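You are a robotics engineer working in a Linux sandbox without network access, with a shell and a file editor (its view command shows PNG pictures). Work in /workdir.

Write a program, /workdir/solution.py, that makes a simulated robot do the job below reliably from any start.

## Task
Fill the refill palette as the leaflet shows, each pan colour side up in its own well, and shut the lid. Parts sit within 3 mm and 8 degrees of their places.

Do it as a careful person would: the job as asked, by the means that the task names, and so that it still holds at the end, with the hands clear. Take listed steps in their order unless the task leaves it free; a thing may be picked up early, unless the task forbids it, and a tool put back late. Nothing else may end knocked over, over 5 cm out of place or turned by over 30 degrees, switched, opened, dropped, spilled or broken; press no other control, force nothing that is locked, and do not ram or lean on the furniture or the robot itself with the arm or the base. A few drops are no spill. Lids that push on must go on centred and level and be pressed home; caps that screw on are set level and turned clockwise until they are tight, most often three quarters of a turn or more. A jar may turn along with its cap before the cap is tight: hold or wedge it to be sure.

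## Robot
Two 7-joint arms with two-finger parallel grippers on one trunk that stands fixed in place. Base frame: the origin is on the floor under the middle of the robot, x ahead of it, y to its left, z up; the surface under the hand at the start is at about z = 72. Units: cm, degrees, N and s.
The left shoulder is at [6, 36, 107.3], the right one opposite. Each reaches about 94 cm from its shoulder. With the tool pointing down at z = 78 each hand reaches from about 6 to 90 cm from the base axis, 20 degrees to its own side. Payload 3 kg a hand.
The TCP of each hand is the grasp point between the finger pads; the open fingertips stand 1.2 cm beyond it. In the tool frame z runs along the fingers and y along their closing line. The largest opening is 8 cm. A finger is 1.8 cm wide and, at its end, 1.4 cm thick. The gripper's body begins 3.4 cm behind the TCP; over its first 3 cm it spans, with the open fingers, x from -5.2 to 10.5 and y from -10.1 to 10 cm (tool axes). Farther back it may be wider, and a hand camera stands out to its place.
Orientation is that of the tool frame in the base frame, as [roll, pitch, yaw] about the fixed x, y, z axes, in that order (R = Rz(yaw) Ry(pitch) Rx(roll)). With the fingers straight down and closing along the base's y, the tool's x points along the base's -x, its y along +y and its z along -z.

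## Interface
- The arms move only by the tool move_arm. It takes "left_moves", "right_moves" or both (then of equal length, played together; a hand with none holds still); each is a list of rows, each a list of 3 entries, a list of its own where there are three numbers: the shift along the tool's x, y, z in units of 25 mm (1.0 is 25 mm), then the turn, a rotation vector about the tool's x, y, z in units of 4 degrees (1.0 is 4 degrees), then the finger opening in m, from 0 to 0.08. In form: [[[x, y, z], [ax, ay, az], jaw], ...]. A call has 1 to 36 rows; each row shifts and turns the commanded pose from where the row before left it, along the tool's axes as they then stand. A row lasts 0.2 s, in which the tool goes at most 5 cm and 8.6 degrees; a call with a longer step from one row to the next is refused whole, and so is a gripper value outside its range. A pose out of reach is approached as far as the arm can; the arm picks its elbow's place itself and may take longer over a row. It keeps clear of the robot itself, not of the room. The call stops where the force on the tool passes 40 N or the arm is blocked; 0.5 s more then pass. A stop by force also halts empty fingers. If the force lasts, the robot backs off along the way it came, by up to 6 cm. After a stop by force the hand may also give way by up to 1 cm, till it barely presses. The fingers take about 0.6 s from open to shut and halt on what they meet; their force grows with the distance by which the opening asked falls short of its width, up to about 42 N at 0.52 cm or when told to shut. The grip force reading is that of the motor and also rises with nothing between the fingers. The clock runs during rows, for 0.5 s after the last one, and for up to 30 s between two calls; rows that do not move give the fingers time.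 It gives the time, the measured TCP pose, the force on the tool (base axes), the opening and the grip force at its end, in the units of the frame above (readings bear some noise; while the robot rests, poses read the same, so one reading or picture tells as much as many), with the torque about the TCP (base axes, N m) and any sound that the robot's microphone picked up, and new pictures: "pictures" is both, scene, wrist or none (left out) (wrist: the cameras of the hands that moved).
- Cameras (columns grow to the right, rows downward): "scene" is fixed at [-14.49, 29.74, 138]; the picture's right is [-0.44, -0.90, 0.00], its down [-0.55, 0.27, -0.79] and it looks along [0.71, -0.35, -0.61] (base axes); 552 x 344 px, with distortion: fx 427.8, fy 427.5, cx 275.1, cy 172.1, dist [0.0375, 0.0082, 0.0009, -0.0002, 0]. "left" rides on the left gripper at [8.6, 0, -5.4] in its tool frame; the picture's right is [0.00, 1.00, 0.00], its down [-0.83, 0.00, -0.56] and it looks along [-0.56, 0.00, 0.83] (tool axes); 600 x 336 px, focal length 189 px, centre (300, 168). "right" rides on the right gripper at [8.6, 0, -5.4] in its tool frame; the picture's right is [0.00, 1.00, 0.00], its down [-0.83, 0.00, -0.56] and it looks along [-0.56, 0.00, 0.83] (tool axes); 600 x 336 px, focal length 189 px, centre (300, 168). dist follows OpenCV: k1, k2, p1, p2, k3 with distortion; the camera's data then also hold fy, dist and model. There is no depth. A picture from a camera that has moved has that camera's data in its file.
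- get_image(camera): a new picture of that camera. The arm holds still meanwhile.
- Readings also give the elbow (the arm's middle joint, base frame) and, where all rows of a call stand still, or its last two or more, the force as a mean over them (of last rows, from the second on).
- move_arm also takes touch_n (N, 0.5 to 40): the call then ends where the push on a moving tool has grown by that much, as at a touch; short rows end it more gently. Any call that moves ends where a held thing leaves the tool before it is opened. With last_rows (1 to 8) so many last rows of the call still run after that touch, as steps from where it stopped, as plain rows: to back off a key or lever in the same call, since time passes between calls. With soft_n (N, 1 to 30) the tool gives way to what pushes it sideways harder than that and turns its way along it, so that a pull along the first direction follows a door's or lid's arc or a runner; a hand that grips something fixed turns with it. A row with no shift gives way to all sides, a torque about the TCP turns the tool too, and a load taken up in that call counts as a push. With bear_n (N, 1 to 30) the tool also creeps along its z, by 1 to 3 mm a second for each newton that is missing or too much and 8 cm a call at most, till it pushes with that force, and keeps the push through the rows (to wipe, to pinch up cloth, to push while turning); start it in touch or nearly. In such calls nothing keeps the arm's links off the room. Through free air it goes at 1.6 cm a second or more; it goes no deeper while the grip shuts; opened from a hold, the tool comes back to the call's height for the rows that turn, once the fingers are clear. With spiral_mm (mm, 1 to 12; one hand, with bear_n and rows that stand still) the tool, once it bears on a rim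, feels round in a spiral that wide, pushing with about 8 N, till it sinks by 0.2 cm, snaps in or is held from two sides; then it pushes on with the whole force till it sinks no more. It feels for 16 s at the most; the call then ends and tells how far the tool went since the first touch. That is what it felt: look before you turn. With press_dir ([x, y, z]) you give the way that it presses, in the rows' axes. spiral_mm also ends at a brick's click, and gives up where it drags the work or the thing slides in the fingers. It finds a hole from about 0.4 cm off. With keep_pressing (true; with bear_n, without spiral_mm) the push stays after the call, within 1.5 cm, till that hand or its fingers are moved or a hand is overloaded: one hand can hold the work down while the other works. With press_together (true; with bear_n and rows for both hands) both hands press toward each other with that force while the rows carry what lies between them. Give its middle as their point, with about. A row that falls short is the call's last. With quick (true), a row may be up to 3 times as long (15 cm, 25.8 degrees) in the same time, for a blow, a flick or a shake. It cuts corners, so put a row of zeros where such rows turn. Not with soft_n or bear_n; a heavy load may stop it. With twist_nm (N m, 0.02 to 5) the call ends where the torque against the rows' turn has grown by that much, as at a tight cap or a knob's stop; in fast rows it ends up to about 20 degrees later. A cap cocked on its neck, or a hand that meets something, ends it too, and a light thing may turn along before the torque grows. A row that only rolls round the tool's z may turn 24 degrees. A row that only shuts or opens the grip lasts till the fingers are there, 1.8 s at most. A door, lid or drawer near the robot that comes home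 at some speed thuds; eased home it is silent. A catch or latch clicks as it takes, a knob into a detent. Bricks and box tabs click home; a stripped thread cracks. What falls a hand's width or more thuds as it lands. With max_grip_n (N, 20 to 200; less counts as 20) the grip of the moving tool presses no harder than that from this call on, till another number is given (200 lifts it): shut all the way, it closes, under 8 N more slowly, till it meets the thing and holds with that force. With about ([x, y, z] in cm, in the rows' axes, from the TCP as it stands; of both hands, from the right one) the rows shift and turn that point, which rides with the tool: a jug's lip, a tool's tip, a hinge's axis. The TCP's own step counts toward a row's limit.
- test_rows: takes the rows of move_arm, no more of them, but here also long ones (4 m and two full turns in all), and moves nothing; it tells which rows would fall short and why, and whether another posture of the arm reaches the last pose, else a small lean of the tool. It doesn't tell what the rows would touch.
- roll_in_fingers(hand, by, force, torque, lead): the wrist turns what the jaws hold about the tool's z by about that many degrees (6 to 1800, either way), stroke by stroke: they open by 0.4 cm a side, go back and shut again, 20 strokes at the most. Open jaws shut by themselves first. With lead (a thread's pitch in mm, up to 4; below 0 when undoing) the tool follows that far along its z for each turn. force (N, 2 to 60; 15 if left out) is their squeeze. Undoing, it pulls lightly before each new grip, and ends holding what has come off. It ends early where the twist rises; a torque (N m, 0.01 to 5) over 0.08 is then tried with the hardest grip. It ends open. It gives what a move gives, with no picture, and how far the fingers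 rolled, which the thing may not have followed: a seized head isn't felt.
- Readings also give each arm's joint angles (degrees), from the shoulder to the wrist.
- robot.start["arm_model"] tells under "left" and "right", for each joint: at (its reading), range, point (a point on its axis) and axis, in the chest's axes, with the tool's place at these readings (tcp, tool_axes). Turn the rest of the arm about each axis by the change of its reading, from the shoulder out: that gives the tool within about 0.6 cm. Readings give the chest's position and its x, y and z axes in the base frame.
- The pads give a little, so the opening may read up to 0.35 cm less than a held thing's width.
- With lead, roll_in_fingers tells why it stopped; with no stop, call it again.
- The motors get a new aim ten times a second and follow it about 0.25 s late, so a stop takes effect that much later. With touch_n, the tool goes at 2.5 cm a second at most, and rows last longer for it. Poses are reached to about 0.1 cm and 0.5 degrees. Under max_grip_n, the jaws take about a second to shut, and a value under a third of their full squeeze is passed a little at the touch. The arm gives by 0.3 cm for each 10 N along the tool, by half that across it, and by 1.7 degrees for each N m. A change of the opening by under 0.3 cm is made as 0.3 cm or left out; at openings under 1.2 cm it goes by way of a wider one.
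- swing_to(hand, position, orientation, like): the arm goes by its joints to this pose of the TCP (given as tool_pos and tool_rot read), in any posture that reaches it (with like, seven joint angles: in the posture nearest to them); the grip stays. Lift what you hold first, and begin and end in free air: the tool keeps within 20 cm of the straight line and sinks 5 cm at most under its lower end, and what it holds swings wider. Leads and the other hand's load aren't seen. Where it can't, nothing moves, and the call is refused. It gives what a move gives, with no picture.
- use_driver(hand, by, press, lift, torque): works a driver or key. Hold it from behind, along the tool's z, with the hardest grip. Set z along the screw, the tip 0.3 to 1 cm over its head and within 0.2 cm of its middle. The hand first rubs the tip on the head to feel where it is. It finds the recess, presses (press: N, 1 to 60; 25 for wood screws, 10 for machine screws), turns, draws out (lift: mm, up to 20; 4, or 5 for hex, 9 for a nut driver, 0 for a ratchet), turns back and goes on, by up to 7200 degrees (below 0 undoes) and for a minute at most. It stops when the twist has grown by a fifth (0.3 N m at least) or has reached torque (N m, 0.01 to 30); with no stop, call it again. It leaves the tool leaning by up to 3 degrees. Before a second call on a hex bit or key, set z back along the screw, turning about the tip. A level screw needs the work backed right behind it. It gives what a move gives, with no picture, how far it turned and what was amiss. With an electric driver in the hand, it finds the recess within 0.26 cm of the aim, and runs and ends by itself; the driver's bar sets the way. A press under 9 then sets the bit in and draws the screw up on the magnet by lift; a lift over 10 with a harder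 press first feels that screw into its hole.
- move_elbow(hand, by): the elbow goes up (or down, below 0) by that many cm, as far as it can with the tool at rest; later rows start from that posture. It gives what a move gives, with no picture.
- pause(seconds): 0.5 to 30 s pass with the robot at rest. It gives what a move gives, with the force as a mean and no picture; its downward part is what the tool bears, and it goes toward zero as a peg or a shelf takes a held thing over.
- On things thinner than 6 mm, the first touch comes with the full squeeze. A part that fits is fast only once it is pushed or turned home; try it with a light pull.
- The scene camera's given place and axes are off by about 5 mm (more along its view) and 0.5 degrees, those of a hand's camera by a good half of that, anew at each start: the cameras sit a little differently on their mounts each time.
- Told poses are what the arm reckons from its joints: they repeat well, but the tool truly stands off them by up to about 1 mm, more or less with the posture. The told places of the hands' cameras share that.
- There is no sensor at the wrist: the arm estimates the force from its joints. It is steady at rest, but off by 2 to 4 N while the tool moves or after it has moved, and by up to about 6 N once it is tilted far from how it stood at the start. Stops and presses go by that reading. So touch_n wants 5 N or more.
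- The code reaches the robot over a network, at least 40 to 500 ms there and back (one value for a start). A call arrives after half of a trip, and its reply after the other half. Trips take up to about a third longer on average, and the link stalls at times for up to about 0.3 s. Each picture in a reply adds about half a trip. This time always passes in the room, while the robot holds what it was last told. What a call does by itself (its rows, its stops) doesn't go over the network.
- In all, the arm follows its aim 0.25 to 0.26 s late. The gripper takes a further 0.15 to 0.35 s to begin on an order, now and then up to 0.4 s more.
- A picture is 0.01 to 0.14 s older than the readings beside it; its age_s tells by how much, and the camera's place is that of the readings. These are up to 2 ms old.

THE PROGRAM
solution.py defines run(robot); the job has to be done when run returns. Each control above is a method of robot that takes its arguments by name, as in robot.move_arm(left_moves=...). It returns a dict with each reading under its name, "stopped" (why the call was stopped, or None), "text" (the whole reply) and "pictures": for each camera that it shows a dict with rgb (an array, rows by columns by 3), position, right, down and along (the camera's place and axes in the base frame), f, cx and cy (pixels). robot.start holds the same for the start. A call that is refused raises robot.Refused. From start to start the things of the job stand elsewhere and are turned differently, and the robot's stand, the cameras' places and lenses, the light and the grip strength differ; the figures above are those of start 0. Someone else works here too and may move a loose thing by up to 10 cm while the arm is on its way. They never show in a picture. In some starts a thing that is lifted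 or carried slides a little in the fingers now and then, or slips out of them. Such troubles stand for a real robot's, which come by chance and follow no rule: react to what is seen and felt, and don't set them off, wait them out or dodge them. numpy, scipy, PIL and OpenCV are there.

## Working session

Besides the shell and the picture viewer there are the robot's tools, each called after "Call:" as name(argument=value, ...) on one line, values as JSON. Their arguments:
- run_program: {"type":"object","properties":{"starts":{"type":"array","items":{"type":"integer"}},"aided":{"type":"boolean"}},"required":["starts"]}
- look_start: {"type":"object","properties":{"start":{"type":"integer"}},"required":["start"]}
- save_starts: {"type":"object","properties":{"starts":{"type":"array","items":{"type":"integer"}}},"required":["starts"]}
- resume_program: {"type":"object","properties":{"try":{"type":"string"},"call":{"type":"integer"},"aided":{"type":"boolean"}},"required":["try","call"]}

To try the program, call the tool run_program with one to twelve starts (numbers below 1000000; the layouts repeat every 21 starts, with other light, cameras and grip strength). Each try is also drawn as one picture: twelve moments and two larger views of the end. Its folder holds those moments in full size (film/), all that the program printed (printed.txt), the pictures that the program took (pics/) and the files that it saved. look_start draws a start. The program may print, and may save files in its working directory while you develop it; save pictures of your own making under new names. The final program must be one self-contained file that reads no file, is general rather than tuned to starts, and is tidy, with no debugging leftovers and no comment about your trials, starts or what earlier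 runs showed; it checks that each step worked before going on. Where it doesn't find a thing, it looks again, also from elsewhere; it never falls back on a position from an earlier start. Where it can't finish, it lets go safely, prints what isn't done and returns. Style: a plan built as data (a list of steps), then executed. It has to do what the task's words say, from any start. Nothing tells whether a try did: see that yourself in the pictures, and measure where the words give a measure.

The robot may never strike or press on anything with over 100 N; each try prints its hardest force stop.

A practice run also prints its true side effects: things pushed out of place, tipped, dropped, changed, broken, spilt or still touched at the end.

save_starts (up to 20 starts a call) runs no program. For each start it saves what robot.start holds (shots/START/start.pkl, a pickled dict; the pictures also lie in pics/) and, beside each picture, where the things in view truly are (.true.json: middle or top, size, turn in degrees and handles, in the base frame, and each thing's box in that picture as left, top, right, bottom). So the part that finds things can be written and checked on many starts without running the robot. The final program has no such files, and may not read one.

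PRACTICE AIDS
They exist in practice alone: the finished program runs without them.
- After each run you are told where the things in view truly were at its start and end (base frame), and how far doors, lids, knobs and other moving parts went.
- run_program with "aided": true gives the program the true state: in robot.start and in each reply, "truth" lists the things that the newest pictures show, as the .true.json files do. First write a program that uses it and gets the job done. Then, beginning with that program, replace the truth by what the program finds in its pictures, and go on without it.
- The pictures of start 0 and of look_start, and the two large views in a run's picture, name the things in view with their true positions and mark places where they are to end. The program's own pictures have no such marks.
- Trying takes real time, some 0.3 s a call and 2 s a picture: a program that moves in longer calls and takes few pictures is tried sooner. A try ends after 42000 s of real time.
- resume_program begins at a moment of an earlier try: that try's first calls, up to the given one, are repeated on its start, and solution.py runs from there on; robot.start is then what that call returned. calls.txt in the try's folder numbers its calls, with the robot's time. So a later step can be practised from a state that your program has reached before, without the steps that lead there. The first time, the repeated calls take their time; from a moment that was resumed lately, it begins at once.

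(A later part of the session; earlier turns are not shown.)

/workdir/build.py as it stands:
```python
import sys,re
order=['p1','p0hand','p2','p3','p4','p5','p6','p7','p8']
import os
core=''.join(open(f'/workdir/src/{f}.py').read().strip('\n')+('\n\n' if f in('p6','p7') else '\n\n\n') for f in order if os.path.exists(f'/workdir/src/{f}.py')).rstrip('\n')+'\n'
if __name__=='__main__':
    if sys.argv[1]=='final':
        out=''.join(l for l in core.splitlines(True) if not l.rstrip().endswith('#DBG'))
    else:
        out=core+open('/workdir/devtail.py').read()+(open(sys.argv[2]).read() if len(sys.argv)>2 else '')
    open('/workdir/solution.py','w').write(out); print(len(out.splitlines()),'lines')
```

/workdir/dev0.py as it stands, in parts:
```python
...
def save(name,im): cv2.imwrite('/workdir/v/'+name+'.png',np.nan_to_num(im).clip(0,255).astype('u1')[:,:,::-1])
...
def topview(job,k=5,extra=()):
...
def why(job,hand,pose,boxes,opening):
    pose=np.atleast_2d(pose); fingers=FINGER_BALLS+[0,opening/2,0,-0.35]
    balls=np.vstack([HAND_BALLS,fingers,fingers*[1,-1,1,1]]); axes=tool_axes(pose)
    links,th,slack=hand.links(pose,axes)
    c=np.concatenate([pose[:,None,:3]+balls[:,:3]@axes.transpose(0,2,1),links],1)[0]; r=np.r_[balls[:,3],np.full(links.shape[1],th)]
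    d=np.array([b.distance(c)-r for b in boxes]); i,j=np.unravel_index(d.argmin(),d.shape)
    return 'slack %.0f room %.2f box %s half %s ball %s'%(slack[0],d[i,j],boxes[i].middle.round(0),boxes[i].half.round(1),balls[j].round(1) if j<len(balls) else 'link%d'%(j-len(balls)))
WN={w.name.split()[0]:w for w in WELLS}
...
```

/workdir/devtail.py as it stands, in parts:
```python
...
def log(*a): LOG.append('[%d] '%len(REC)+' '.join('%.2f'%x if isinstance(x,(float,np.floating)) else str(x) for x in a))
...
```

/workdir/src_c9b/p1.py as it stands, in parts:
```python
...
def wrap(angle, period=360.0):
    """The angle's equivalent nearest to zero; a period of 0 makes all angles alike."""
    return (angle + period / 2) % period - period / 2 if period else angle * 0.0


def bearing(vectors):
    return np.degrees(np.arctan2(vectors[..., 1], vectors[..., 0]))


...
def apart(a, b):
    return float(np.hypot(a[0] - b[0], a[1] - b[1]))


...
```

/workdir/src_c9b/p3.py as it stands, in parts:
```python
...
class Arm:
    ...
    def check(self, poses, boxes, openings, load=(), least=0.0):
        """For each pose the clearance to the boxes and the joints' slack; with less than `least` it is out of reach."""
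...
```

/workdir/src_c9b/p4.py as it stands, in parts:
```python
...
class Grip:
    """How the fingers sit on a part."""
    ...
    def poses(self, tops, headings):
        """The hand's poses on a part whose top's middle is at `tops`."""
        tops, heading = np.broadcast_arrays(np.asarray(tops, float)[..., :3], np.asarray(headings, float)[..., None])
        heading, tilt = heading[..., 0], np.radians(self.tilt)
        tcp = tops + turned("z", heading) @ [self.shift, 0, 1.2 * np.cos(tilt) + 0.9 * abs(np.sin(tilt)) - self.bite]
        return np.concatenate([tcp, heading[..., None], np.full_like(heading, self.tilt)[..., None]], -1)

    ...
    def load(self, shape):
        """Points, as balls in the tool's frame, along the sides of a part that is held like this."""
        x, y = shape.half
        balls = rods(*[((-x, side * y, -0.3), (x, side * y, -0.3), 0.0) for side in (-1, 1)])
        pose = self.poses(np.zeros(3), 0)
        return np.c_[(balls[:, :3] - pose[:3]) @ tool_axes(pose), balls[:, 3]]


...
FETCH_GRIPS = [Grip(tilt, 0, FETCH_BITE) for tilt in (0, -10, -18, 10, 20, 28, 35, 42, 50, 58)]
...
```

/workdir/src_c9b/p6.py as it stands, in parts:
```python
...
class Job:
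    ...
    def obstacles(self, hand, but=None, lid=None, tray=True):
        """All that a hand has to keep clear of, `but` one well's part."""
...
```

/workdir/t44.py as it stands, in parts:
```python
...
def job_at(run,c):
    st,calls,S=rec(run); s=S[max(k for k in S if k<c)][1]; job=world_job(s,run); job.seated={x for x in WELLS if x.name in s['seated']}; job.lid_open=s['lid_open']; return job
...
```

```bash
cd /workdir && cat src/p3* && cat t44.py && cat xres.py && cat lg ev
```

```text
# -------------------------------------------------------------- the arm's room
#
# A pose of a hand is (x, y, z, heading, tilt): the TCP, the heading of the side
# that bears the camera, and how far that side is raised.


def tool_axes(poses):
    poses = np.asarray(poses, float)
    return turned("z", poses[..., 3]) @ np.diag([1.0, -1, -1]) @ turned("y", poses[..., 4])


def rods(*parts):
    """Balls (x, y, z, radius) along rods that are given as (end, end, radius)."""
    balls = []
    for a, b, radius in parts:
        count = int(np.ceil(np.linalg.norm(np.subtract(b, a)) / max(radius, 0.9))) + 1
        balls += [(*point, radius) for point in np.linspace(a, b, count)]
    return np.array(balls)


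HAND_BALLS = rods(
    ((0, -8.2, -5.5), (0, 8.2, -5.5), 2.1), ((0, -8.2, -8.2), (0, 8.2, -8.2), 2.1),
    *[((x, y, -4.3), (x, y, -9.4), 1.0) for x in (-1.2, 1.2) for y in (-9.3, 9.3)],
    *[((-4.6, -1.2, z), (-4.6, 1.2, z), 0.65) for z in (-4.8, -6.0, -7.2)],
    ((2, 0, -7), (8, 0, -6.6), 1.3), ((9.4, -0.4, -6.3), (9.4, 0.4, -6.3), 1.9),
    ((0, 0, -13), (0, 0, -23), 4.7), ((-3, 3, -13.2), (-4.4, 4.4, -13.2), 2.9))
FINGER_BALLS = rods(*[((x, y, 0.85), (x, y, -0.8), 0.35) for x in (-0.55, 0.55) for y in (0.35, 1.1)],
                    ((0, 1.0, -1.4), (0, 1.7, -3.0), 1.0))


SWIVEL = 13.0         # how far the elbow may swing out of the arm's upright plane
ELBOW_LIMIT = -36.5   # a wall runs close along the robot's right side
WALL = Box.spanning(ORIGIN, LEVEL, (-60, -90, 0), (140, -48, 200))


class Arm:
    """What an arm reaches and where its links are, with the elbow up."""

    def __init__(self, name, start):
        model = start["arm_model"][name]
        joints = np.array(model["point"], float)
        self.name = name
        self.side = 1 if name == "left" else -1
        self.shoulder = joints[0] + start["chest position"]
        self.model = (np.array(model["at"], float), np.vstack([joints, model["tcp"]]) + start["chest position"],
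                      unit(np.array(model["axis"], float)))
        self.upper, self.lower, _ = np.linalg.norm(joints[[3, 4, 6]] - joints[[0, 3, 4]], axis=1)
        across = np.cross(model["axis"][5], model["axis"][6])
        self.offset = abs((joints[6] - joints[4]) @ across)
        self.stem = abs((model["tcp"] - joints[4]) @ model["axis"][6])
        self.crook = np.arccos(abs(unit(joints[4] - joints[3]) @ model["axis"][4]))
        self.roll_range = model["range"][6]
        self.rest = np.array([34.0, self.side * 35.0, 114.0, 180.0, 0.0])
        self.mishaps = []   # poses that did not work out
        self.bumps = []     # poses at which the arm ran into something

    def misgivings(self, poses):
        """An extra cost for poses like those that did not work out."""
        return sum(8.0 * (effort(poses, mishap) < HOVER + 1.5) for mishap in self.mishaps)

    def chain(self, postures):
        """For rows of joint angles: the elbow, its swivel out of the arm's upright plane, and the Jacobian."""
        angles, points, axes = self.model
        points, axes = np.tile(points, (len(postures), 1, 1)), np.tile(axes, (len(postures), 1, 1))
        for k, angle in enumerate((postures - angles).T):
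            turn = Rotation.from_rotvec(-axes[:, k] * angle[:, None], degrees=True).as_matrix()
            points[:, k + 1:] = (points[:, k + 1:] - points[:, k, None]) @ turn + points[:, k, None]
            axes[:, k + 1:] = axes[:, k + 1:] @ turn
        line, elbow = unit(points[:, 4] - self.shoulder), points[:, 3] - self.shoulder
        up = unit([0, 0, 1] - line * line[:, 2:])
        swivel = np.degrees(np.arctan2(self.side * (np.cross(up, line) * elbow).sum(1), (up * elbow).sum(1)))
        jacobian = np.concatenate([np.cross(axes, points[:, 7:] - points[:, :7]) / 100, axes], 2).transpose(0, 2, 1)
        return points[:, 3], swivel, jacobian

    def swivelled(self, posture, swivels):
        """The postures that leave the tool where it is, with the elbow at these swivels."""
        postures = np.tile(posture, (len(swivels), 1))
        for _ in range(25):
            _, swivel, jacobian = self.chain(postures)
            idle = np.linalg.svd(jacobian)[2][:, -1]
            rate = self.chain(postures + idle)[1] - swivel
            postures += idle * np.clip((swivels - swivel) / rate, -4, 4)[:, None]
        return postures

    def elbow_strain(self, postures, poses):
        """For each posture and each row, how far the elbow will be from where it belongs; over 1 is too far."""
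        axes = tool_axes(poses)
        turns = Rotation.from_matrix(axes[1:] @ axes[:-1].transpose(0, 2, 1)).as_rotvec()
        strains = []
        for twist in np.c_[np.diff(poses[:, :3], axis=0) / 100, turns]:
            for _ in range(2):
                elbow, swivel, jacobian = self.chain(postures)
                postures = postures + np.degrees(np.linalg.pinv(jacobian) @ twist) / 2
            strains.append(np.maximum(np.abs(swivel) / SWIVEL, 1 - (elbow[:, 1] - ELBOW_LIMIT) / 4))
        return np.transpose(strains)

    def links(self, poses, axes):
        """Balls along the wrist and the forearm, and by how many degrees (or the like) each pose is within reach."""
        down = axes[..., 2]
        knuckle = poses[:, :3] - self.stem * down
        level = unit((knuckle - self.shoulder) * [1, 1, 0])
        forearm = unit(level + [0, 0, -0.3])
        for _ in range(4):
            aim = forearm + 0.25 * level + [0, 0, 0.12]
            outward = unit(aim - (aim * down).sum(-1, keepdims=True) * down)
            wrist = knuckle - self.offset * outward
            span = np.linalg.norm(wrist - self.shoulder, axis=-1, keepdims=True)
            line = (wrist - self.shoulder) / span
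            bend = self.crook + np.arccos(np.clip(
                (self.lower ** 2 + span ** 2 - self.upper ** 2) / (2 * self.lower * span), -1, 1))
            forearm = line * np.cos(bend) - unit([0, 0, 1] - line * line[:, 2:]) * np.sin(bend)
        expected = poses[:, 3] - 180 - np.degrees(np.arctan2(level[:, 1], level[:, 0]))
        roll = np.degrees(np.arctan2(-(outward * axes[..., 1]).sum(-1), -(outward * axes[..., 0]).sum(-1)))
        roll = self.side * (expected + wrap(roll - expected))
        pitch = np.degrees(np.arctan2((forearm * outward).sum(-1), (forearm * down).sum(-1)))
        slack = np.min([roll - self.roll_range[0] - 10, self.roll_range[1] - 10 - roll, pitch, 160 - pitch,
                        (self.upper + self.lower - 0.5 - span[:, 0]) * 8, (span[:, 0] - 27) * 4,
                        ((outward * level).sum(-1) - 0.3) * 100], 0)
        centres = []
        for twist in np.radians([-20, 0, 20]):   # the elbow may stand a little to one side
            out = outward * np.cos(twist) + np.cross(outward, down) * np.sin(twist)
            wrist, bulge = knuckle - self.offset * out, np.cross(out, down)
            centres += [wrist + k * bulge for k in (0, 4, 8)] + [wrist + 4 * out]
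            centres += [wrist - k * forearm + max(0, 7 - k / 4) * bulge for k in (6, 12, 18, 24, 30)]
        self.expected_roll = roll  #DBG
        return np.stack(centres, 1), 5.2, slack

    def check(self, poses, boxes, openings, load=(), least=0.0):
        """For each pose the clearance to the boxes and the joints' slack; with less than `least` it is out of reach."""
        poses = np.atleast_2d(poses)
        fingers = np.vstack([FINGER_BALLS + [0, opening / 2, 0, -0.35]   # the camera guides the fingers closely
                             for opening in np.atleast_1d(openings)])
        balls = np.vstack([HAND_BALLS, fingers, fingers * [1, -1, 1, 1], np.reshape(load, (-1, 4))])
        axes = tool_axes(poses)
        links, thickness, slack = self.links(poses, axes)
        centres = np.concatenate([poses[:, None, :3] + balls[:, :3] @ axes.transpose(0, 2, 1), links], 1)
        radii = np.r_[balls[:, 3], np.full(links.shape[1], thickness)]
        low, high = (centres - radii[:, None]).min(1), (centres + radii[:, None]).max(1)
        body = np.r_[:len(HAND_BALLS), len(balls):len(radii)]
        room = np.minimum((centres[:, body, 2] - radii[body]).min(1) - TABLE, 5.0)
        for box in boxes:
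            extent = np.abs(box.axes) @ box.half + 5.0
            near = (slack > least) & (low < box.middle + extent).all(1) & (high > box.middle - extent).all(1)
            if near.any():
                room[near] = np.minimum(room[near], (box.distance(centres[near]) - radii).min(1))
        return np.where(slack > least, room, -np.inf), slack


def effort(a, b):
    """How far it is from pose to pose, with turns counted as the hand's ends feel them."""
    change = np.asarray(b) - a
    return np.linalg.norm(change[..., :3], axis=-1) + 0.2 * np.linalg.norm(change[..., 3:], axis=-1)


def between(a, b, step):
    return np.linspace(a, b, int(np.ceil(effort(a, b) / step)) + 1)


def lattice(ends):
    """Poses all over the table, at the height and the lean of these ends."""
    axes = np.arange(22, 92, 1.5), np.arange(-32, 56, 1.5), ends[:, 2].max(), np.arange(-105, 420, 15), ends[0, 4]
    return np.stack(np.meshgrid(*axes), -1).reshape(-1, 5)


def scatter(ends, count):
    """Random poses about, between and over two ends."""
    dice = np.random.default_rng(count)
    near = dice.integers(2, size=count)
    shares = dice.random((count, 2)) * (dice.random((count, 2)) < 0.5)
    poses = ends[near] + shares[:, [0, 0, 0, 1, 1]] * (ends[1 - near] - ends[near])
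    poses[:, :2] += dice.normal(size=(count, 2)) * dice.choice([0, 3, 10, 18, 18], (count, 1))
    poses[:, 0] = np.maximum(poses[:, 0], 22)    # not in among the robot's own parts
    poses[:, 2] = np.minimum(poses[:, 2] + dice.choice([0, 0, 0, 2, 4, 8, 14, 20, 26], count), 116)
    poses[:, 3] += dice.normal(size=count) * dice.choice([0, 0, 30, 60], count)
    return np.unique(poses, axis=0)


# The tries at a way: the poses that it may pass, and the least room along it, widest first.
LOW_SEARCH = (lattice, (1.5, 1.0))
FREE_SEARCHES = [(partial(scatter, count=250), (1.5,)), (partial(scatter, count=2500), (1.5, 1.0, 0.7))]


def cheapest_chain(nodes, passable, cost):
    """The cheapest chain of nodes from the first to the second; links are tested only when they promise well."""
    tree = cKDTree(nodes * (1, 1, 1, 0.13, 0.13))
    links = [(np.arange(len(near))[:, None] * len(nodes) + near).ravel() for near in (
        tree.query(tree.data[:some], min(count, len(nodes)))[1] for some, count in ((None, 21), (2, 300)))]
    a, b = np.unique(np.sort(np.divmod(np.concatenate(links), len(nodes)), 0), axis=1)
    costs, tested = cost(nodes[a], nodes[b]), a == b
    while True:
        graph = csr_matrix((costs, (a, b)), (len(nodes),) * 2)
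        (out, back), (_, onward) = dijkstra(graph, directed=False, indices=(0, 1), return_predecessors=True)
        if np.isinf(out[1]):
            return None
        chain = [0]
        while chain[-1] != 1:
            chain.append(onward[chain[-1]])
        used = np.isin(a, chain) & ((onward[a] == b) | (onward[b] == a)) & np.isin(b, chain)
        if tested[used].all():
            return nodes[chain]
        promise = np.where(tested, np.inf, costs + np.minimum(out[a] + back[b], out[b] + back[a]) - used)
        batch = np.argsort(promise)[:50 + len(nodes) // 50]
        costs[batch[~passable(nodes[a[batch]], nodes[b[batch]])]] = np.inf
        tested[batch] = True


def straightened(chain, passable):
    """The poses of a chain after its first, less those that can be left out."""
    way = []
    while len(chain) > 1:
        chain = chain[1 + np.flatnonzero(np.r_[True, passable(chain[0], chain[1:])[1:]])[-1]:]
        way.append(chain[0])
    return way


def find_way(room, start, goal, carrying):
    """Poses that lead from start to goal, with `room(poses)` left all along; None if there are none.

    A hand that carries stays low where it can, so that what slips out has no far way to fall.
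    """
    ends = np.array([start, goal], float)
    end_room = np.maximum(room(ends), -3.0) - 0.25

    def passable(a, b, margin):
        """For pairs of poses, by halving; only close to an end in a tight place may the way be as tight."""
        a, b = np.broadcast_arrays(np.atleast_2d(a), np.atleast_2d(b))
        free = np.ones(len(a), bool)
        for parts in 2 ** np.arange(1, 9):
            unsure = free & (effort(a, b) > 0.6 * parts)
            if unsure.any():
                shares = np.arange(1, parts, 2)[:, None] / parts
                poses = (a[unsure, None] + shares * (b - a)[unsure, None]).reshape(-1, 5)
                gone = effort(poses[:, None], ends)
                need = np.maximum(end_room + 0.08 * gone, np.minimum(end_room + 0.4 * gone, 0.4))
                need = np.minimum(need.min(1), margin)
                free[unsure] = (room(poses) > need).reshape(-1, len(shares)).all(1)
        return free

    def cost(a, b):
        rise = np.maximum((a[:, 2] + b[:, 2]) / 2 - ends[:, 2].min(), 0)
        return (effort(a, b) + 3) * (1 + carrying * rise)

    if passable(start, goal, 1.5):
        return [goal]
    for spread, margins in [LOW_SEARCH] * carrying + FREE_SEARCHES:
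        nodes = spread(ends)
        clear = np.concatenate([room(some) for some in np.array_split(nodes, len(nodes) // 5000 + 1)])
        for margin in margins:
            usable = nodes[(clear > margin + 0.1) & (effort(nodes[:, None], ends).min(1) > 0)]
            chain = cheapest_chain(np.vstack([ends, usable]), partial(passable, margin=margin), cost)
            if chain is not None:
                return straightened(chain, partial(passable, margin=margin))
    return None
from dev0 import *
def job_at(run,c):
    st,calls,S=rec(run); s=S[max(k for k in S if k<c)][1]; job=world_job(s,run); job.seated={x for x in WELLS if x.name in s['seated']}; job.lid_open=s['lid_open']; return job
if __name__=='__main__':
  job=job_at('031_start50',180); w=WN['brown']
  for pal in (job.palette,np.array([58,-6.25,72.65,181.])):
    job.palette=pal; job.lid=55.12
    print([(m.hand.name,m.grip.tilt,m.skew,round(m.source[3]),round(m.cost,1)) for m in job.fetchings(w)[:8]])
    print([(m.hand.name,m.grip.tilt,round(m.cost,1)) for m in job.endings(w,job.lid_open)])
    t=time.time(); print(job.staging_move(w,job.lid_open),time.time()-t)

def restore(robot,run,call):
    S=pickle.load(open(f'/workdir/runs/{run}/states.pkl','rb')); w=S[max(k for k in S if k<=call)][1]
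    job=Job(robot); keep('job',job); job.palette=w['palette']; job.lid=w['lid']; job.lid_open=w['lid_open']; job.leaflet=w['leaflet']; job.light=w['light']
    job.clutter=[Box(*b) for b in w['clutter']]; job.loose={x:w['loose'][x.name] for x in WELLS if x.name in w['loose']}
    job.safe_places=np.array(w['safe']); job.seated={x for x in WELLS if x.name in w['seated']}
    for h,m in zip(job.hands,w['mounts']): h.mount=m; h.calibrated=True; h.jaw=h.width
    job.active=min(job.hands,key=lambda h:h.pose[2])
    return job
WN={w.name.split()[0]:w for w in WELLS}
#!/bin/bash
# lg RUN FROM TO [pattern] : log lines by call number, trimmed
awk -v a=$2 -v b=$3 '{n=substr($1,2)+0; if(n>=a&&n<=b)print}' /workdir/runs/$1/log.txt | grep -E "${4:-.}" | sed -E 's/\[[-0-9., ]+\] sw/sw/; s/None t/t/; s/ +/ /g; s/\[ /[/g; s/ \]/]/g; s/stopped in row ([0-9]+) \([a-z ]+\): the force on the tool changed[^;]*;[^t]*the commanded pose is now the measured one/TOUCH\1/; s/; the commanded pose is now the measured one//; s/array//g; s/Grip\(tilt=(-?[0-9]+), shift=([0-9.]+), bite=([0-9.]+)\)/G\1,\2/' | cut -c1-${W:-190}
#!/bin/bash
# ev RUNPREFIX : troubles, slips, force stops, thuds
for d in /workdir/runs/$1*; do r=$(basename $d); echo "== $r feel:$(grep -c ' down ' $d/log.txt) $(grep -o 'real.*' $d/log.txt)"; grep -E "SLIP|TROUBLE|passed its limit|thud|TURN|TOPPLE|Error|blocked" $d/log.txt | grep -v "slipped out" | sed -E 's/ into its well//; s/set the //; s/ +/ /g; s/\(the readings are from after the stop\)//; s/; the commanded pose is now the measured one//; s/the force on the tool passed its limit/LIMIT/' | cut -c1-${W:-150}; done
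```

```bash
cd /workdir && cat src/p1* && cat dev0.py
```

```text
"""Fill the refill palette and shut its lid.

Units are cm and degrees. A "spot" is (x, y, z, yaw) of a thing. The palette's
own frame has its origin in the middle of the tray and +y toward the hinge.
"""
import copy
from collections import Counter
from dataclasses import dataclass, replace
from functools import partial
from itertools import product

import cv2
import numpy as np
from scipy import ndimage
from scipy.optimize import least_squares, linear_sum_assignment
from scipy.sparse import csr_matrix
from scipy.sparse.csgraph import dijkstra
from scipy.spatial import ConvexHull, cKDTree
from scipy.spatial.transform import Rotation, Slerp

# ------------------------------------------------------------------ the things

TABLE = 72.0
FLOOR = TABLE + 0.65                   # floor of the wells
DECK = TABLE + 1.15                    # top of the tray
TRAY = np.array([12.8, 7.6])           # half sizes of the tray
TRAY_COLOUR = np.array([192.0, 171.0, 150.0])
STICK_COLOUR = (55, 52, 49)
TIN_COLOUR = np.array([150.0, 148.0, 142.0])    # a pan's underside, where it does not glint
TABLE_SHADE = 0.75                     # brightness of the table against the tray
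LID_LENGTH, LID_DEPTH, LID_TAB = 15.2, 0.9, 0.9
PUSH_RADIUS = 13.8                     # from the hinge to where the fingertips push the lid
FINGERTIPS = np.array([0.9, 1.42])     # half sizes of the shut fingertips
LEAFLET_WIDTH, LEAFLET_LENGTH, LEAFLET_LEAN = 42.0, 30.0, 30.0


@dataclass(frozen=True)
class Shape:
    name: str
    half: tuple       # half length and half width
    face: tuple       # the same for its plain face
    height: float
    period: float     # the turn after which it looks the same; 0 for any
    chip: float       # half size of the colour chip in its well


SQUARE = Shape("square", (1.3, 1.3), (1.18, 1.18), 1.0, 90.0, 0.52)
ROUND = Shape("round", (1.8, 1.8), (1.68, 1.68), 1.0, 0.0, 0.72)
STICK = Shape("stick", (4.2, 0.45), (2.9, 0.45), 0.9, 180.0, 0.0)


@dataclass(frozen=True)
class Well:
    name: str
    shape: Shape
    place: tuple
    colour: tuple


def row_of_wells(shape, pitch, y, colours):
    middle = (len(colours) - 1) / 2
    return [Well(name, shape, ((i - middle) * pitch, y), colour)
            for i, (name, colour) in enumerate(colours.items())]


# The leaflet's layout, in the leaflet's order of work.
WELLS = (
    row_of_wells(SQUARE, 4.1, 5.2, {
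        "white pan": (225, 217, 206), "yellow pan": (224, 200, 66), "orange pan": (215, 115, 55),
        "red pan": (180, 57, 58), "pink pan": (210, 134, 158), "brown pan": (91, 63, 52)})
    + row_of_wells(SQUARE, 4.1, 1.2, {
        "green pan": (75, 139, 61), "teal pan": (59, 169, 165), "blue pan": (56, 75, 164),
        "purple pan": (121, 66, 140), "grey pan": (139, 137, 134), "black pan": (51, 49, 46)})
    + row_of_wells(STICK, 11.6, -6.2, {"first applicator": STICK_COLOUR, "second applicator": STICK_COLOUR})
    + row_of_wells(ROUND, 5.8, -3.0, {
        "highlighter": (231, 214, 175), "rose blush": (210, 90, 123),
        "peach blush": (227, 138, 87), "bronzer": (140, 84, 55)}))
CHIPPED = [well for well in WELLS if well.shape.chip]

# -------------------------------------------------------------------- geometry

ORIGIN, LEVEL = np.zeros(3), np.eye(3)


def turned(axis, degrees):
    """Rotation matrices about 'x', 'y' or 'z', for any array of angles."""
    angle = np.radians(degrees)
    i = "xyz".index(axis)
    j, k = (i + 1) % 3, (i + 2) % 3
    matrix = np.zeros(np.shape(angle) + (3, 3))
    matrix[..., i, i] = 1
    matrix[..., j, j] = matrix[..., k, k] = np.cos(angle)
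    matrix[..., k, j] = np.sin(angle)
    matrix[..., j, k] = -np.sin(angle)
    return matrix


def wrap(angle, period=360.0):
    """The angle's equivalent nearest to zero; a period of 0 makes all angles alike."""
    return (angle + period / 2) % period - period / 2 if period else angle * 0.0


def bearing(vectors):
    return np.degrees(np.arctan2(vectors[..., 1], vectors[..., 0]))


def unit(vectors):
    return vectors / np.maximum(np.linalg.norm(vectors, axis=-1, keepdims=True), 1e-9)


def to_world(spot, local):
    """Points given in a spot's frame, with or without a height, in the base frame."""
    local = np.asarray(local, float)
    return local @ turned("z", spot[3]).T[:local.shape[-1]] + spot[:3]


def to_local(spot, points):
    return (np.asarray(points)[..., :3] - spot[:3]) @ turned("z", spot[3])


def spot_in(spot, place, z):
    """The spot at a place of another spot's frame, at height z."""
    return np.array([*to_world(spot, place)[:2], z, spot[3]])


def at_height(spot, z):
    return np.array([spot[0], spot[1], z, spot[3]])


def apart(a, b):
    return float(np.hypot(a[0] - b[0], a[1] - b[1]))


def apart_all(points, spot):
    return np.linalg.norm(points[:, :2] - spot[:2], axis=1)


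def outline(half, circular=False):
    """Points and outward normals along an outline, in four runs of equal length."""
    quarter = np.linspace(-1, 1, 12)
    if circular:
        angle = np.radians((np.arange(4)[:, None] * 90 + quarter * 41.25).ravel())
        normals = np.c_[np.cos(angle), np.sin(angle)]
        return normals * half[0], normals
    normals = np.repeat([[1.0, 0], [0, 1], [-1, 0], [0, -1]], len(quarter), axis=0)
    along = normals[:, ::-1] * [-1, 1] * np.tile(quarter, 4)[:, None]
    return normals * half + along * (np.array(half) - 0.15), normals


@dataclass
class Box:
    middle: np.ndarray
    axes: np.ndarray
    half: np.ndarray

    @classmethod
    def spanning(cls, origin, axes, low, high):
        low, high = np.array(low, float), np.array(high, float)
        return cls(origin + axes @ (low + high) / 2, axes, (high - low) / 2)

    @classmethod
    def standing(cls, spot, half):
        """From the table up to the spot's height."""
        return cls.spanning(spot[:3], turned("z", spot[3]), (-half[0], -half[1], TABLE - spot[2]), (*half, 0))

    def distance(self, points):
        beyond = np.abs((points - self.middle) @ self.axes) - self.half
        return np.linalg.norm(np.maximum(beyond, 0), axis=-1) + np.minimum(beyond.max(-1), 0)

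    def corners(self):
        signs = np.array([(x, y, z) for x in (-1, 1) for y in (-1, 1) for z in (-1, 1)])
        return self.middle + (signs * self.half) @ self.axes.T


def part_box(well, spot):
    return Box.standing(spot, well.shape.half)


def lid_frame(palette, angle):
    """The hinge's middle, and axes along the hinge, from the lid's free edge to the hinge and out of its top."""
    return to_world(at_height(palette, DECK), (0, TRAY[1])), turned("z", palette[3]) @ turned("x", -angle)


def lid_box(palette, angle):
    return Box.spanning(*lid_frame(palette, angle), (-TRAY[0], -LID_LENGTH, 0), (TRAY[0], 0, LID_DEPTH))


def lid_boxes(palette, angle):
    """The pane, the four bars of its frame and the tab."""
    frame, x, y, z = lid_frame(palette, angle), TRAY[0], -LID_LENGTH, LID_DEPTH
    return [Box.spanning(*frame, low, high) for low, high in (
        ((-x, y, z - 0.25), (x, 0, z)), ((-x, y, 0), (x, y + 0.4, z)), ((-x, -0.4, 0), (x, 0, z)),
        ((-x, y, 0), (0.4 - x, 0, z)), ((x - 0.4, y, 0), (x, 0, z)), ((-1.7, y - LID_TAB, 0.3), (1.7, y, z)))]


def tab_lane(palette):
    """The strip of table over which the fingers come in under the tab of the lowered lid."""
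    return Box.standing(spot_in(palette, (0, -TRAY[1] - 5.5), DECK), (1.0, 5.5))


def lid_pushes(palette, angles, heading, slant=0.0):
    """Poses at which shut fingertips lead the lid through these angles.

    They point down, but under the angle `slant` they lean along with the lid, so that they reach in under its tab.
    """
    side = np.sign(angles[0] - angles[-1])    # 1 from behind the lid, -1 from before it
    rim, lean = LID_LENGTH + LID_TAB, np.maximum(slant - angles, 0)
    reach = np.interp(angles + lean, (5, 35), (rim - 0.4, PUSH_RADIUS))    # the catch is pressed at the very edge
    radii = np.c_[np.linspace(reach, rim, 24).T, np.tile((LID_LENGTH, rim), (len(angles), 1))]
    depths = np.r_[np.full(24, LID_DEPTH), 0, 0.3]
    cos, sin = np.cos(np.radians(angles + lean))[:, None], np.sin(np.radians(angles + lean))[:, None]
    back, up = depths * sin - radii * cos, radii * sin + depths * cos
    tip = up[:, :1]
    if side < 0:
        tip = np.minimum(tip, up[:, -2:-1])
        tip += (up[:, -1:] - 0.65 - tip) * np.interp(angles, (8, 30), (1, 0))[:, None]    # clear of the tray's edge
    finger = np.abs(turned("z", heading - palette[3])[1, :2]) @ FINGERTIPS
    y = side * (np.where(up >= tip, side * back, -np.inf).max(1) + finger)
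    tcps = (turned("x", lean) @ np.c_[0 * y, y, tip + 1.2][..., None])[..., 0] + (0, TRAY[1], 0)
    return np.c_[to_world(at_height(palette, DECK), tcps), np.full(len(y), heading),
                 lean * np.sign(wrap(heading - palette[3]))]


def leaflet_axes(yaw):
    """Along the foot, up the sheet and out of its printed side."""
    return turned("z", yaw) @ turned("x", 90 - LEAFLET_LEAN)


def leaflet_box(foot, thickness):
    return Box.spanning(foot[:3], leaflet_axes(foot[3]),
                        (-LEAFLET_WIDTH / 2, 0, -thickness), (LEAFLET_WIDTH / 2, LEAFLET_LENGTH, 0))
import sys,pickle,time,os
from build import core
exec(compile(core+open('/workdir/devtail.py').read(),'core','exec'))
from vis0 import survey,load
np.set_printoptions(suppress=True,linewidth=200,precision=2)
TR=pickle.load(open('/workdir/v/truth.pkl','rb'))
def views_of(S,tags,mount=np.zeros(6)): return [View(S[t],S[t]['reading'][S[t]['cam']+'_width'],mount) for t in tags]
SV=['s0','s1','s2','s3','s4','s5']
def save(name,im): cv2.imwrite('/workdir/v/'+name+'.png',np.nan_to_num(im).clip(0,255).astype('u1')[:,:,::-1])
def tile(ims,n):
    ims=list(ims)
    while len(ims)%n: ims.append(ims[0]*0)
    return np.vstack([np.hstack(ims[i:i+n]) for i in range(0,len(ims),n)])
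def drawbox(im,v,b,col):
    c=b.corners(); p=v.project(c)
    for i in range(8):
        for j in (1,2,4):
            if not i&j and ((c[[i,i|j]]-v.position)@v.axes[:,2]>1).all(): cv2.line(im,tuple((p[i]*8).astype(int).tolist()),tuple((p[i|j]*8).astype(int).tolist()),col,1,cv2.LINE_AA,3)
import glob,json
from PIL import Image
def record(run):
    """start, calls with pictures restored"""
    st,calls=pickle.load(open(f'/workdir/runs/{run}/rec.pkl','rb'))
    files=sorted(f for f in glob.glob(f'/workdir/runs/{run}/pics/*.png') if not os.path.basename(f).startswith('000')); files.sort(key=lambda f:int(os.path.basename(f).split('_')[0]))
    i=0
    for n,kw,o in calls:
        for c,p in (o.get('pictures') or {}).items():
            p['rgb']=np.array(Image.open(files[i]).convert('RGB')); p['file']=files[i]; i+=1
    return st,calls
class Replay:
    class Refused(Exception): pass
    def __init__(s,run): s.start,s.calls=record(run); s.i=0
    def __getattr__(s,n):
        def call(**kw):
            m,k,o=s.calls[s.i]; assert m==n,(s.i,m,n); s.i+=1; return o
        return call
def fk(model,q):
    P=np.array(model['point'],float); A=np.array(model['axis'],float); tcp=np.array(model['tcp'],float)
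    for i in range(7):
        R=Rotation.from_rotvec(A[i]*(q[i]-model['at'][i]),degrees=True).as_matrix()
        P[i+1:]=(P[i+1:]-P[i])@R.T+P[i]; A[i+1:]=A[i+1:]@R.T; tcp=R@(tcp-P[i])+P[i]
    return P,A,tcp
def world_job(w,run='009_start5'):
    class R: start=pickle.load(open(f'/workdir/runs/{run}/rec.pkl','rb'))[0]; Refused=KeyboardInterrupt
    job=Job(R); job.palette=w['palette']; job.lid=w['lid']; job.leaflet=w['leaflet']; job.light=w['light']
    job.clutter=[Box(*b) for b in w['clutter']]; job.loose={x:w['loose'][x.name] for x in WELLS if x.name in w['loose']}
    job.safe_places=np.array(w.get("safe") or [s[:2] for s in job.loose.values()])
    return job
def topview(job,k=5,extra=()):
    im=np.full((110*k,100*k,3),255,'u1')
    def px(p): return np.stack([(p[...,0]-15)*k,(55-p[...,1])*k],-1)
    def box(b,col,fill=False):
        h=cv2.convexHull((px(b.corners())*8).astype(np.int32))
        cv2.polylines(im,[h],True,col,1,cv2.LINE_AA,3)
    for b in sorted(job.clutter,key=lambda b:b.corners()[:,2].max()):
        h=(b.corners()[:,2].max()-72)/18; box(b,(int(255*h),0,int(255*(1-h))))
    for b in job.upright()+job.tray_boxes(): box(b,(120,120,120))
    box(lid_box(job.palette,job.lid),(0,160,0))
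    for w,s in job.loose.items():
        h=cv2.convexHull((px(part_box(w,s).corners())*8).astype(np.int32)); cv2.fillConvexPoly(im,h,w.colour,cv2.LINE_AA,3); box(part_box(w,s),(0,0,0))
    for a in job.hands: cv2.circle(im,tuple(px(a.shoulder).astype(int).tolist()),80*k,(200,200,0),1)
    return im
def why(job,hand,pose,boxes,opening):
    pose=np.atleast_2d(pose); fingers=FINGER_BALLS+[0,opening/2,0,-0.35]
    balls=np.vstack([HAND_BALLS,fingers,fingers*[1,-1,1,1]]); axes=tool_axes(pose)
    links,th,slack=hand.links(pose,axes)
    c=np.concatenate([pose[:,None,:3]+balls[:,:3]@axes.transpose(0,2,1),links],1)[0]; r=np.r_[balls[:,3],np.full(links.shape[1],th)]
    d=np.array([b.distance(c)-r for b in boxes]); i,j=np.unravel_index(d.argmin(),d.shape)
    return 'slack %.0f room %.2f box %s half %s ball %s'%(slack[0],d[i,j],boxes[i].middle.round(0),boxes[i].half.round(1),balls[j].round(1) if j<len(balls) else 'link%d'%(j-len(balls)))
WN={w.name.split()[0]:w for w in WELLS}
import re,functools
@functools.lru_cache(4)
def rec(run):
    st,calls=pickle.load(open(f'/workdir/runs/{run}/rec.pkl','rb'))
    files=sorted(f for f in glob.glob(f'/workdir/runs/{run}/pics/*.png') if not os.path.basename(f).startswith('000')); files.sort(key=lambda f:int(os.path.basename(f).split('_')[0]))
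    i=0
    for n,kw,o in calls:
        for c,p in (o.get('pictures') or {}).items(): p['file']=files[i]; i+=1
    S=pickle.load(open(f'/workdir/runs/{run}/states.pkl','rb'))
    return st,calls,S
def pic(run,call,spare=0.0,mount=None):
    """view taken by call number `call` as the log counts"""
    st,calls,S=rec(run); n,kw,o=calls[call-1]; cam=kw['camera']; p=dict(o['pictures'][cam]); p['rgb']=np.array(Image.open(p['file']).convert('RGB'))
    prev=next(c[2] for c in calls[call-1::-1] if cam+'_width' in c[2])
    if mount is None:
        later=[k for k in S if k>=call]; mount=S[min(later) if later else max(S)][1]['mounts'][cam=='right']
    v=View(p,prev[cam+'_width']+spare,mount); v.cam=cam; v.reading=prev; return v
def rect(v,spot,half=2.4,step=0.02,mask=False):
    w=copy.copy(v)
    if not mask: w.shown=np.ones_like(v.shown)
    return np.nan_to_num(w.colours(to_world(np.asarray(spot,float),grid(np.broadcast_to(half,2),step)))).clip(0,255)[::-1].copy()
def mark(im,half,circ=False,step=0.02,col=(0,255,0)):
    for p in outline(half,circ)[0][::2]: cv2.circle(im,(int(round(im.shape[1]//2+p[0]/step)),int(round(im.shape[0]//2-p[1]/step))),1,col,-1)
    return im
def fits(run):
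    out=[]
    for l in open(f'/workdir/runs/{run}/log.txt'):
        m=re.match(r'\[(\d+)\] fit (\w+) \[(.*?)\] \[(.*?)\] (\S+) (\S+) (\S+)',l)
        if m: out.append((int(m[1]),{'square':SQUARE,'round':ROUND,'stick':STICK}[m[2]],np.array(m[3].split(),float),float(m[6]),float(m[7])))
    return out
```

```bash
cd /workdir && W=200 ./lg 032_start73 240 330 'TROUBLE|FOUND|STAGE|found|SEAT' | head -30; ls runs/032_start73 runs/032_start73/film
```

```text
[250] TROUBLE set the teal pan into its well it was not where it had been
[261] FOUND teal pan [92.32 4.43 72.92 26.52] 72.96 False
[261] TROUBLE set the teal pan into its well no hand can get at the teal pan
[275] found [53. -11. 72.65 81.5] 111.46 [60.25 -29.5 72. -185.57] 16 {'tea': ([92.2, 4.6, 73.0, 30.0], 0.48, 0.12), 'blu': ([74.8, -10.3, 73.0, 20.0], 0.46, 0.12), 'pur': ([82.2, 14.0, 73.0, 30.0], 0
[275] found [53. -11. 72.65 81.5] 111.46 [60.25 -29.5 72. -185.57] 16 {'tea': ([92.2, 4.6, 73.0, 30.0], 0.48, 0.12), 'blu': ([74.8, -10.3, 73.0, 20.0], 0.46, 0.12), 'pur': ([82.2, 14.0, 73.0, 30.0], 0
[275] TROUBLE set the teal pan into its well no hand can get at the teal pan
[289] found [53. -11. 72.65 81.5] 111.55 [60. -29.5 72. -185.46] 41 {'tea': ([92.2, 4.6, 73.0, 30.0], 0.47, 0.11), 'blu': ([74.8, -10.3, 73.0, 20.0], 0.43, 0.16), 'pur': ([82.0, 14.0, 73.0, 40.0], 0.4
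[289] found [53. -11. 72.65 81.5] 111.55 [60. -29.5 72. -185.46] 41 {'tea': ([92.2, 4.6, 73.0, 30.0], 0.47, 0.11), 'blu': ([74.8, -10.3, 73.0, 20.0], 0.43, 0.16), 'pur': ([82.0, 14.0, 73.0, 40.0], 0.4
[289] TROUBLE set the teal pan into its well no hand can get at the teal pan
[305] found [53. -11. 72.65 81.5] 111.68 [60. -29.75 72. -185.57] 35 {'tea': ([92.2, 4.4, 73.0, 30.0], 0.44, 0.14), 'blu': ([74.8, -10.3, 73.0, 20.0], 0.47, 0.14), 'pur': ([82.2, 14.2, 73.0, 40.0], 0.
[305] found [53. -11. 72.65 81.5] 111.68 [60. -29.75 72. -185.57] 35 {'tea': ([92.2, 4.4, 73.0, 30.0], 0.44, 0.14), 'blu': ([74.8, -10.3, 73.0, 20.0], 0.47, 0.14), 'pur': ([82.2, 14.2, 73.0, 40.0], 0.
[305] TROUBLE set the teal pan into its well no hand can get at the teal pan
[321] found [53. -11. 72.65 81.5] 111.41 [60.25 -29.5 72. -185.57] 16 {'tea': ([92.4, 4.6, 73.0, 30.0], 0.47, 0.09), 'blu': ([75.0, -10.4, 73.0, 20.0], 0.44, 0.12), 'pur': ([82.0, 14.0, 73.0, 40.0], 0
[321] found [53. -11. 72.65 81.5] 111.41 [60.25 -29.5 72. -185.57] 16 {'tea': ([92.4, 4.6, 73.0, 30.0], 0.47, 0.09), 'blu': ([75.0, -10.4, 73.0, 20.0], 0.44, 0.12), 'pur': ([82.0, 14.0, 73.0, 40.0], 0
[321] TROUBLE set the teal pan into its well no hand can get at the teal pan
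runs/032_start73:
calls.txt
film
film.png
log.txt
pics
printed.txt
rec.pkl
solution.py
states.pkl

runs/032_start73/film:
00_0s.png
01_50s.png
02_115s.png
03_164s.png
04_227s.png
05_366s.png
06_575s.png
07_886s.png
08_1037s.png
09_1217s.png
10_1507s.png
11_1726s.png
```

```bash
cd /workdir && cat > t45.py <<'E'
from t44 import *
run='032_start73'
job=job_at(run,262); w=WN['teal']; job.loose[w]=np.array([92.32,4.43,73,26.5])
for hand in job.hands:
  print(hand.name,hand.shoulder,hand.upper,hand.lower,hand.stem,hand.offset)
  for grip in FETCH_GRIPS[5:]+[Grip(65,0,.72),Grip(72,0,.72)]:
    for h in (-63.5,-45,-30,-18.5,0,18.5,26.5,34.5,50,71.5):
      pose=grip.poses(job.loose[w],h)
      r,s=hand.check(pose,job.obstacles(hand,w),3.7)
      if s[0]>-25: print(hand.name,grip.tilt,h,r.round(2),why(job,hand,pose,job.obstacles(hand,w),3.7))
save('a',topview(job,6))
E
python t45.py
```

```text
left [  6.   36.  107.3] 32.65753971137446 39.27402322146281 20.700000000000003 8.795733999999998
right [  6.  -36.  107.3] 32.65505780120439 39.27895365205137 20.700309 8.7969325524
```

View /workdir/runs/032_start73/film/06_575s.png

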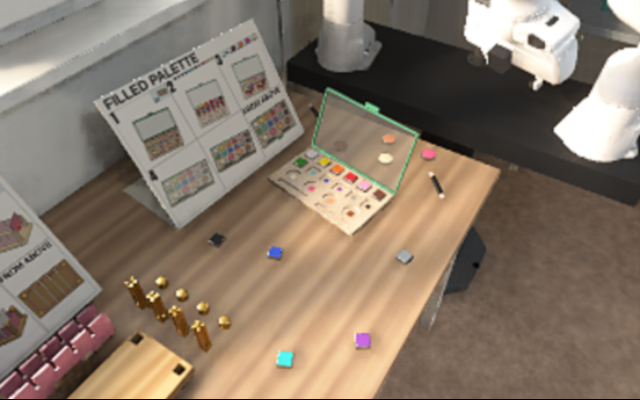

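View /workdir/v/a.png

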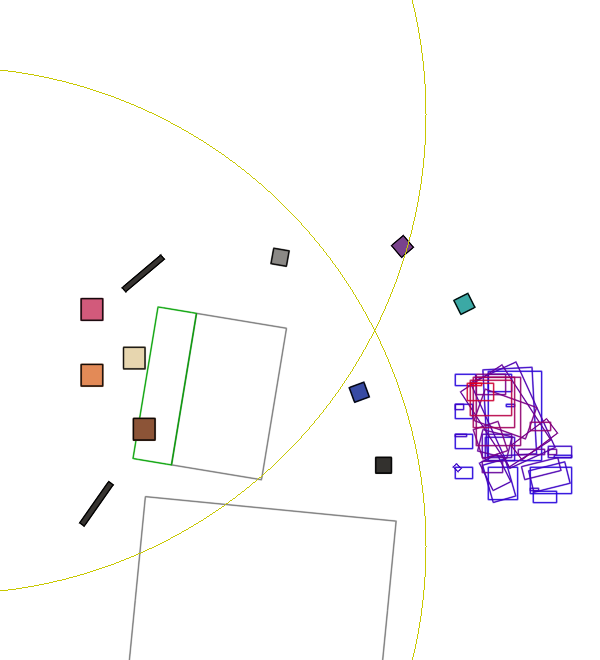

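```bash
cd /workdir && cat > t46.py <<'E'
from t44 import *
import collections
n=0
for d in sorted(glob.glob('runs/0[23]*')):
    r=os.path.basename(d)
    if not os.path.exists(d+'/states.pkl') or not os.path.exists(d+'/log.txt'): continue
    L=open(d+'/log.txt').read().split('\n')
    if sum('SEAT' in l for l in L)<10: continue
    n+=1
    S=pickle.load(open(d+'/states.pkl','rb'))
    out=[]
    for i,l in enumerate(L):
        m=re.match(r'\[(\d+)\] TROUBLE set the (.*) into its well it was not where',l)
        if m:
            c=int(m[1])
            f=next((re.match(r'\[(\d+)\] FOUND (.*?) \[(.*?)\]',x) for x in L[i:] if ' FOUND ' in x),None)
            if f is None: continue
            name=f[2]
            ks=[k for k in S if k<c and name in S[k][1]['loose']]
            if not ks: continue
            a=S[max(ks)][1]['loose'][name]; b=np.array(f[3].split(),float)
            out.append(f"{c} {name[:6]} {a[:2].round(0)} d={apart(a,b):.1f} dir={bearing(b-a):.0f} dyaw={wrap(b[3]-a[3],90):.0f}")
    print(r,'slips',sum('SLIP' in l for l in L),out)
print(n)
E
python t46.py; W=200 ./lg 032_start73 243 252
```

```text
021_start12 slips 0 []
021_start13 slips 0 []
021_start8 slips 0 ['63 white  [86. -9.] d=23.7 dir=120 dyaw=-9']
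025_start14 slips 0 []
025_start15 slips 2 []
025_start16 slips 2 []
025_start19 slips 2 []
025_start8 slips 0 ['64 white  [86. -9.] d=23.9 dir=120 dyaw=-9']
026_start20 slips 0 ['172 white  [ 59. -19.] d=27.2 dir=51 dyaw=1']
026_start21 slips 2 []
026_start22 slips 0 []
026_start24 slips 0 ['129 red pa [84.  9.] d=6.9 dir=30 dyaw=-2']
026_start28 slips 3 []
026_start30 slips 0 ['154 pink p [ 65. -15.] d=5.1 dir=78 dyaw=-9']
026_start39 slips 1 ['46 white  [80.  7.] d=7.7 dir=134 dyaw=-6']
031_start44 slips 0 []
031_start46 slips 0 ['147 yellow [ 62. -10.] d=19.5 dir=26 dyaw=-4', '389 first  [41. 14.] d=0.3 dir=150 dyaw=-2']
031_start47 slips 0 []
031_start48 slips 0 []
031_start50 slips 0 []
031_start52 slips 2 []
031_start53 slips 0 ['255 teal p [ 76. -17.] d=6.5 dir=-108 dyaw=12']
031_start54 slips 0 ['168 purple [ 67. -17.] d=7.8 dir=26 dyaw=3']
031_start55 slips 0 []
031_start56 slips 0 []
031_start59 slips 0 ['63 white  [ 78. -18.] d=7.2 dir=126 dyaw=2']
031_start61 slips 0 []
032_start57 slips 0 []
032_start58 slips 0 ['245 blue p [ 73. -12.] d=6.7 dir=133 dyaw=-3']
032_start63 slips 0 ['155 orange [ 35. -14.] d=36.9 dir=18 dyaw=-27']
032_start64 slips 0 []
032_start66 slips 1 []
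032_start67 slips 0 []
032_start68 slips 2 []
032_start70 slips 0 ['301 brown  [54.  2.] d=5.5 dir=-117 dyaw=-5']
032_start71 slips 2 []
032_start73 slips 1 ['250 teal p [87.  5.] d=5.5 dir=-1 dyaw=7']
032_start74 slips 0 ['164 pink p [80. -2.] d=9.9 dir=-126 dyaw=-16']
032_start82 slips 0 []
39
swung 1 [0. -0.01 0.01 0. 0.] [0.16 -0.13 -0.06 -0.05 -0.2 0.09 0.16] None 377.30
[245] play left 31 [85.2 5.53 78.63 -18.36 34.2] err [0.05 0.02 0.02 0.24 0.29] 4.80 [-1.8, -0.5, -1.8] t 384.90 sw 13.68 ey 28.18 twist 19.48 
[245] elbow [13.7 -11.7 -7.8 -3.9 -0. 3.9 7.8 11.7] [0 2 2 2 2 2 1 0] [1.67 0.7 0.38 0.2 0.54 0.88 1.21 1.52] 3 [13.48 -1.82 -18.23 2.44 39.4 -3.82 -22.7]
swung 3 [0. -0.04 0.02 0.04 0.] [-1.16 0.4 1.72 -0.36 -3.13 0.57 1.53] None 385.90
swung 3 [0. 0.07 0. -0.1 0.] [-1.6 0.27 2.11 -0.22 -4.19 0.48 2.22] None 386.90
swung 3 [-0.02 -0.08 0.03 0. 0.] [-2.18 0.02 2.93 -0.14 -6.6 0.32 3.8] None 388.00
[249] play left 2 [86.81 4.6 77.43 -25. 34.7] err [0.01 0.05 -0.05 0. -0.3] 4.80 [-2.8, -0.1, -1.4] t 389.00 sw 5.86 ey 25.29 twist 3.97 
[250] fit square [86.63 5.05 73. 5.71] [0.01 0.52] -14.29 [0. 0. 0. 0.17] -0.02
[250] TROUBLE set the teal pan into its well it was not where it had been
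[250] way [[83.5, 6.5, 82.3, -30.0, 15.0]] ends [5. 5.]
[251] play left 5 [83.46 6.43 82.25 -29.77 15.2] err [-0.03 -0.03 -0.03 0.23 0.2] 4.80 [-1.3, -1.3, -2.8] t 390.90 sw 4.96 ey 25.71 twist 2.10 
[252] jaws 8.00 8.01 0.00 None [83.47 6.44 82.24 -29.77 15.2]
```

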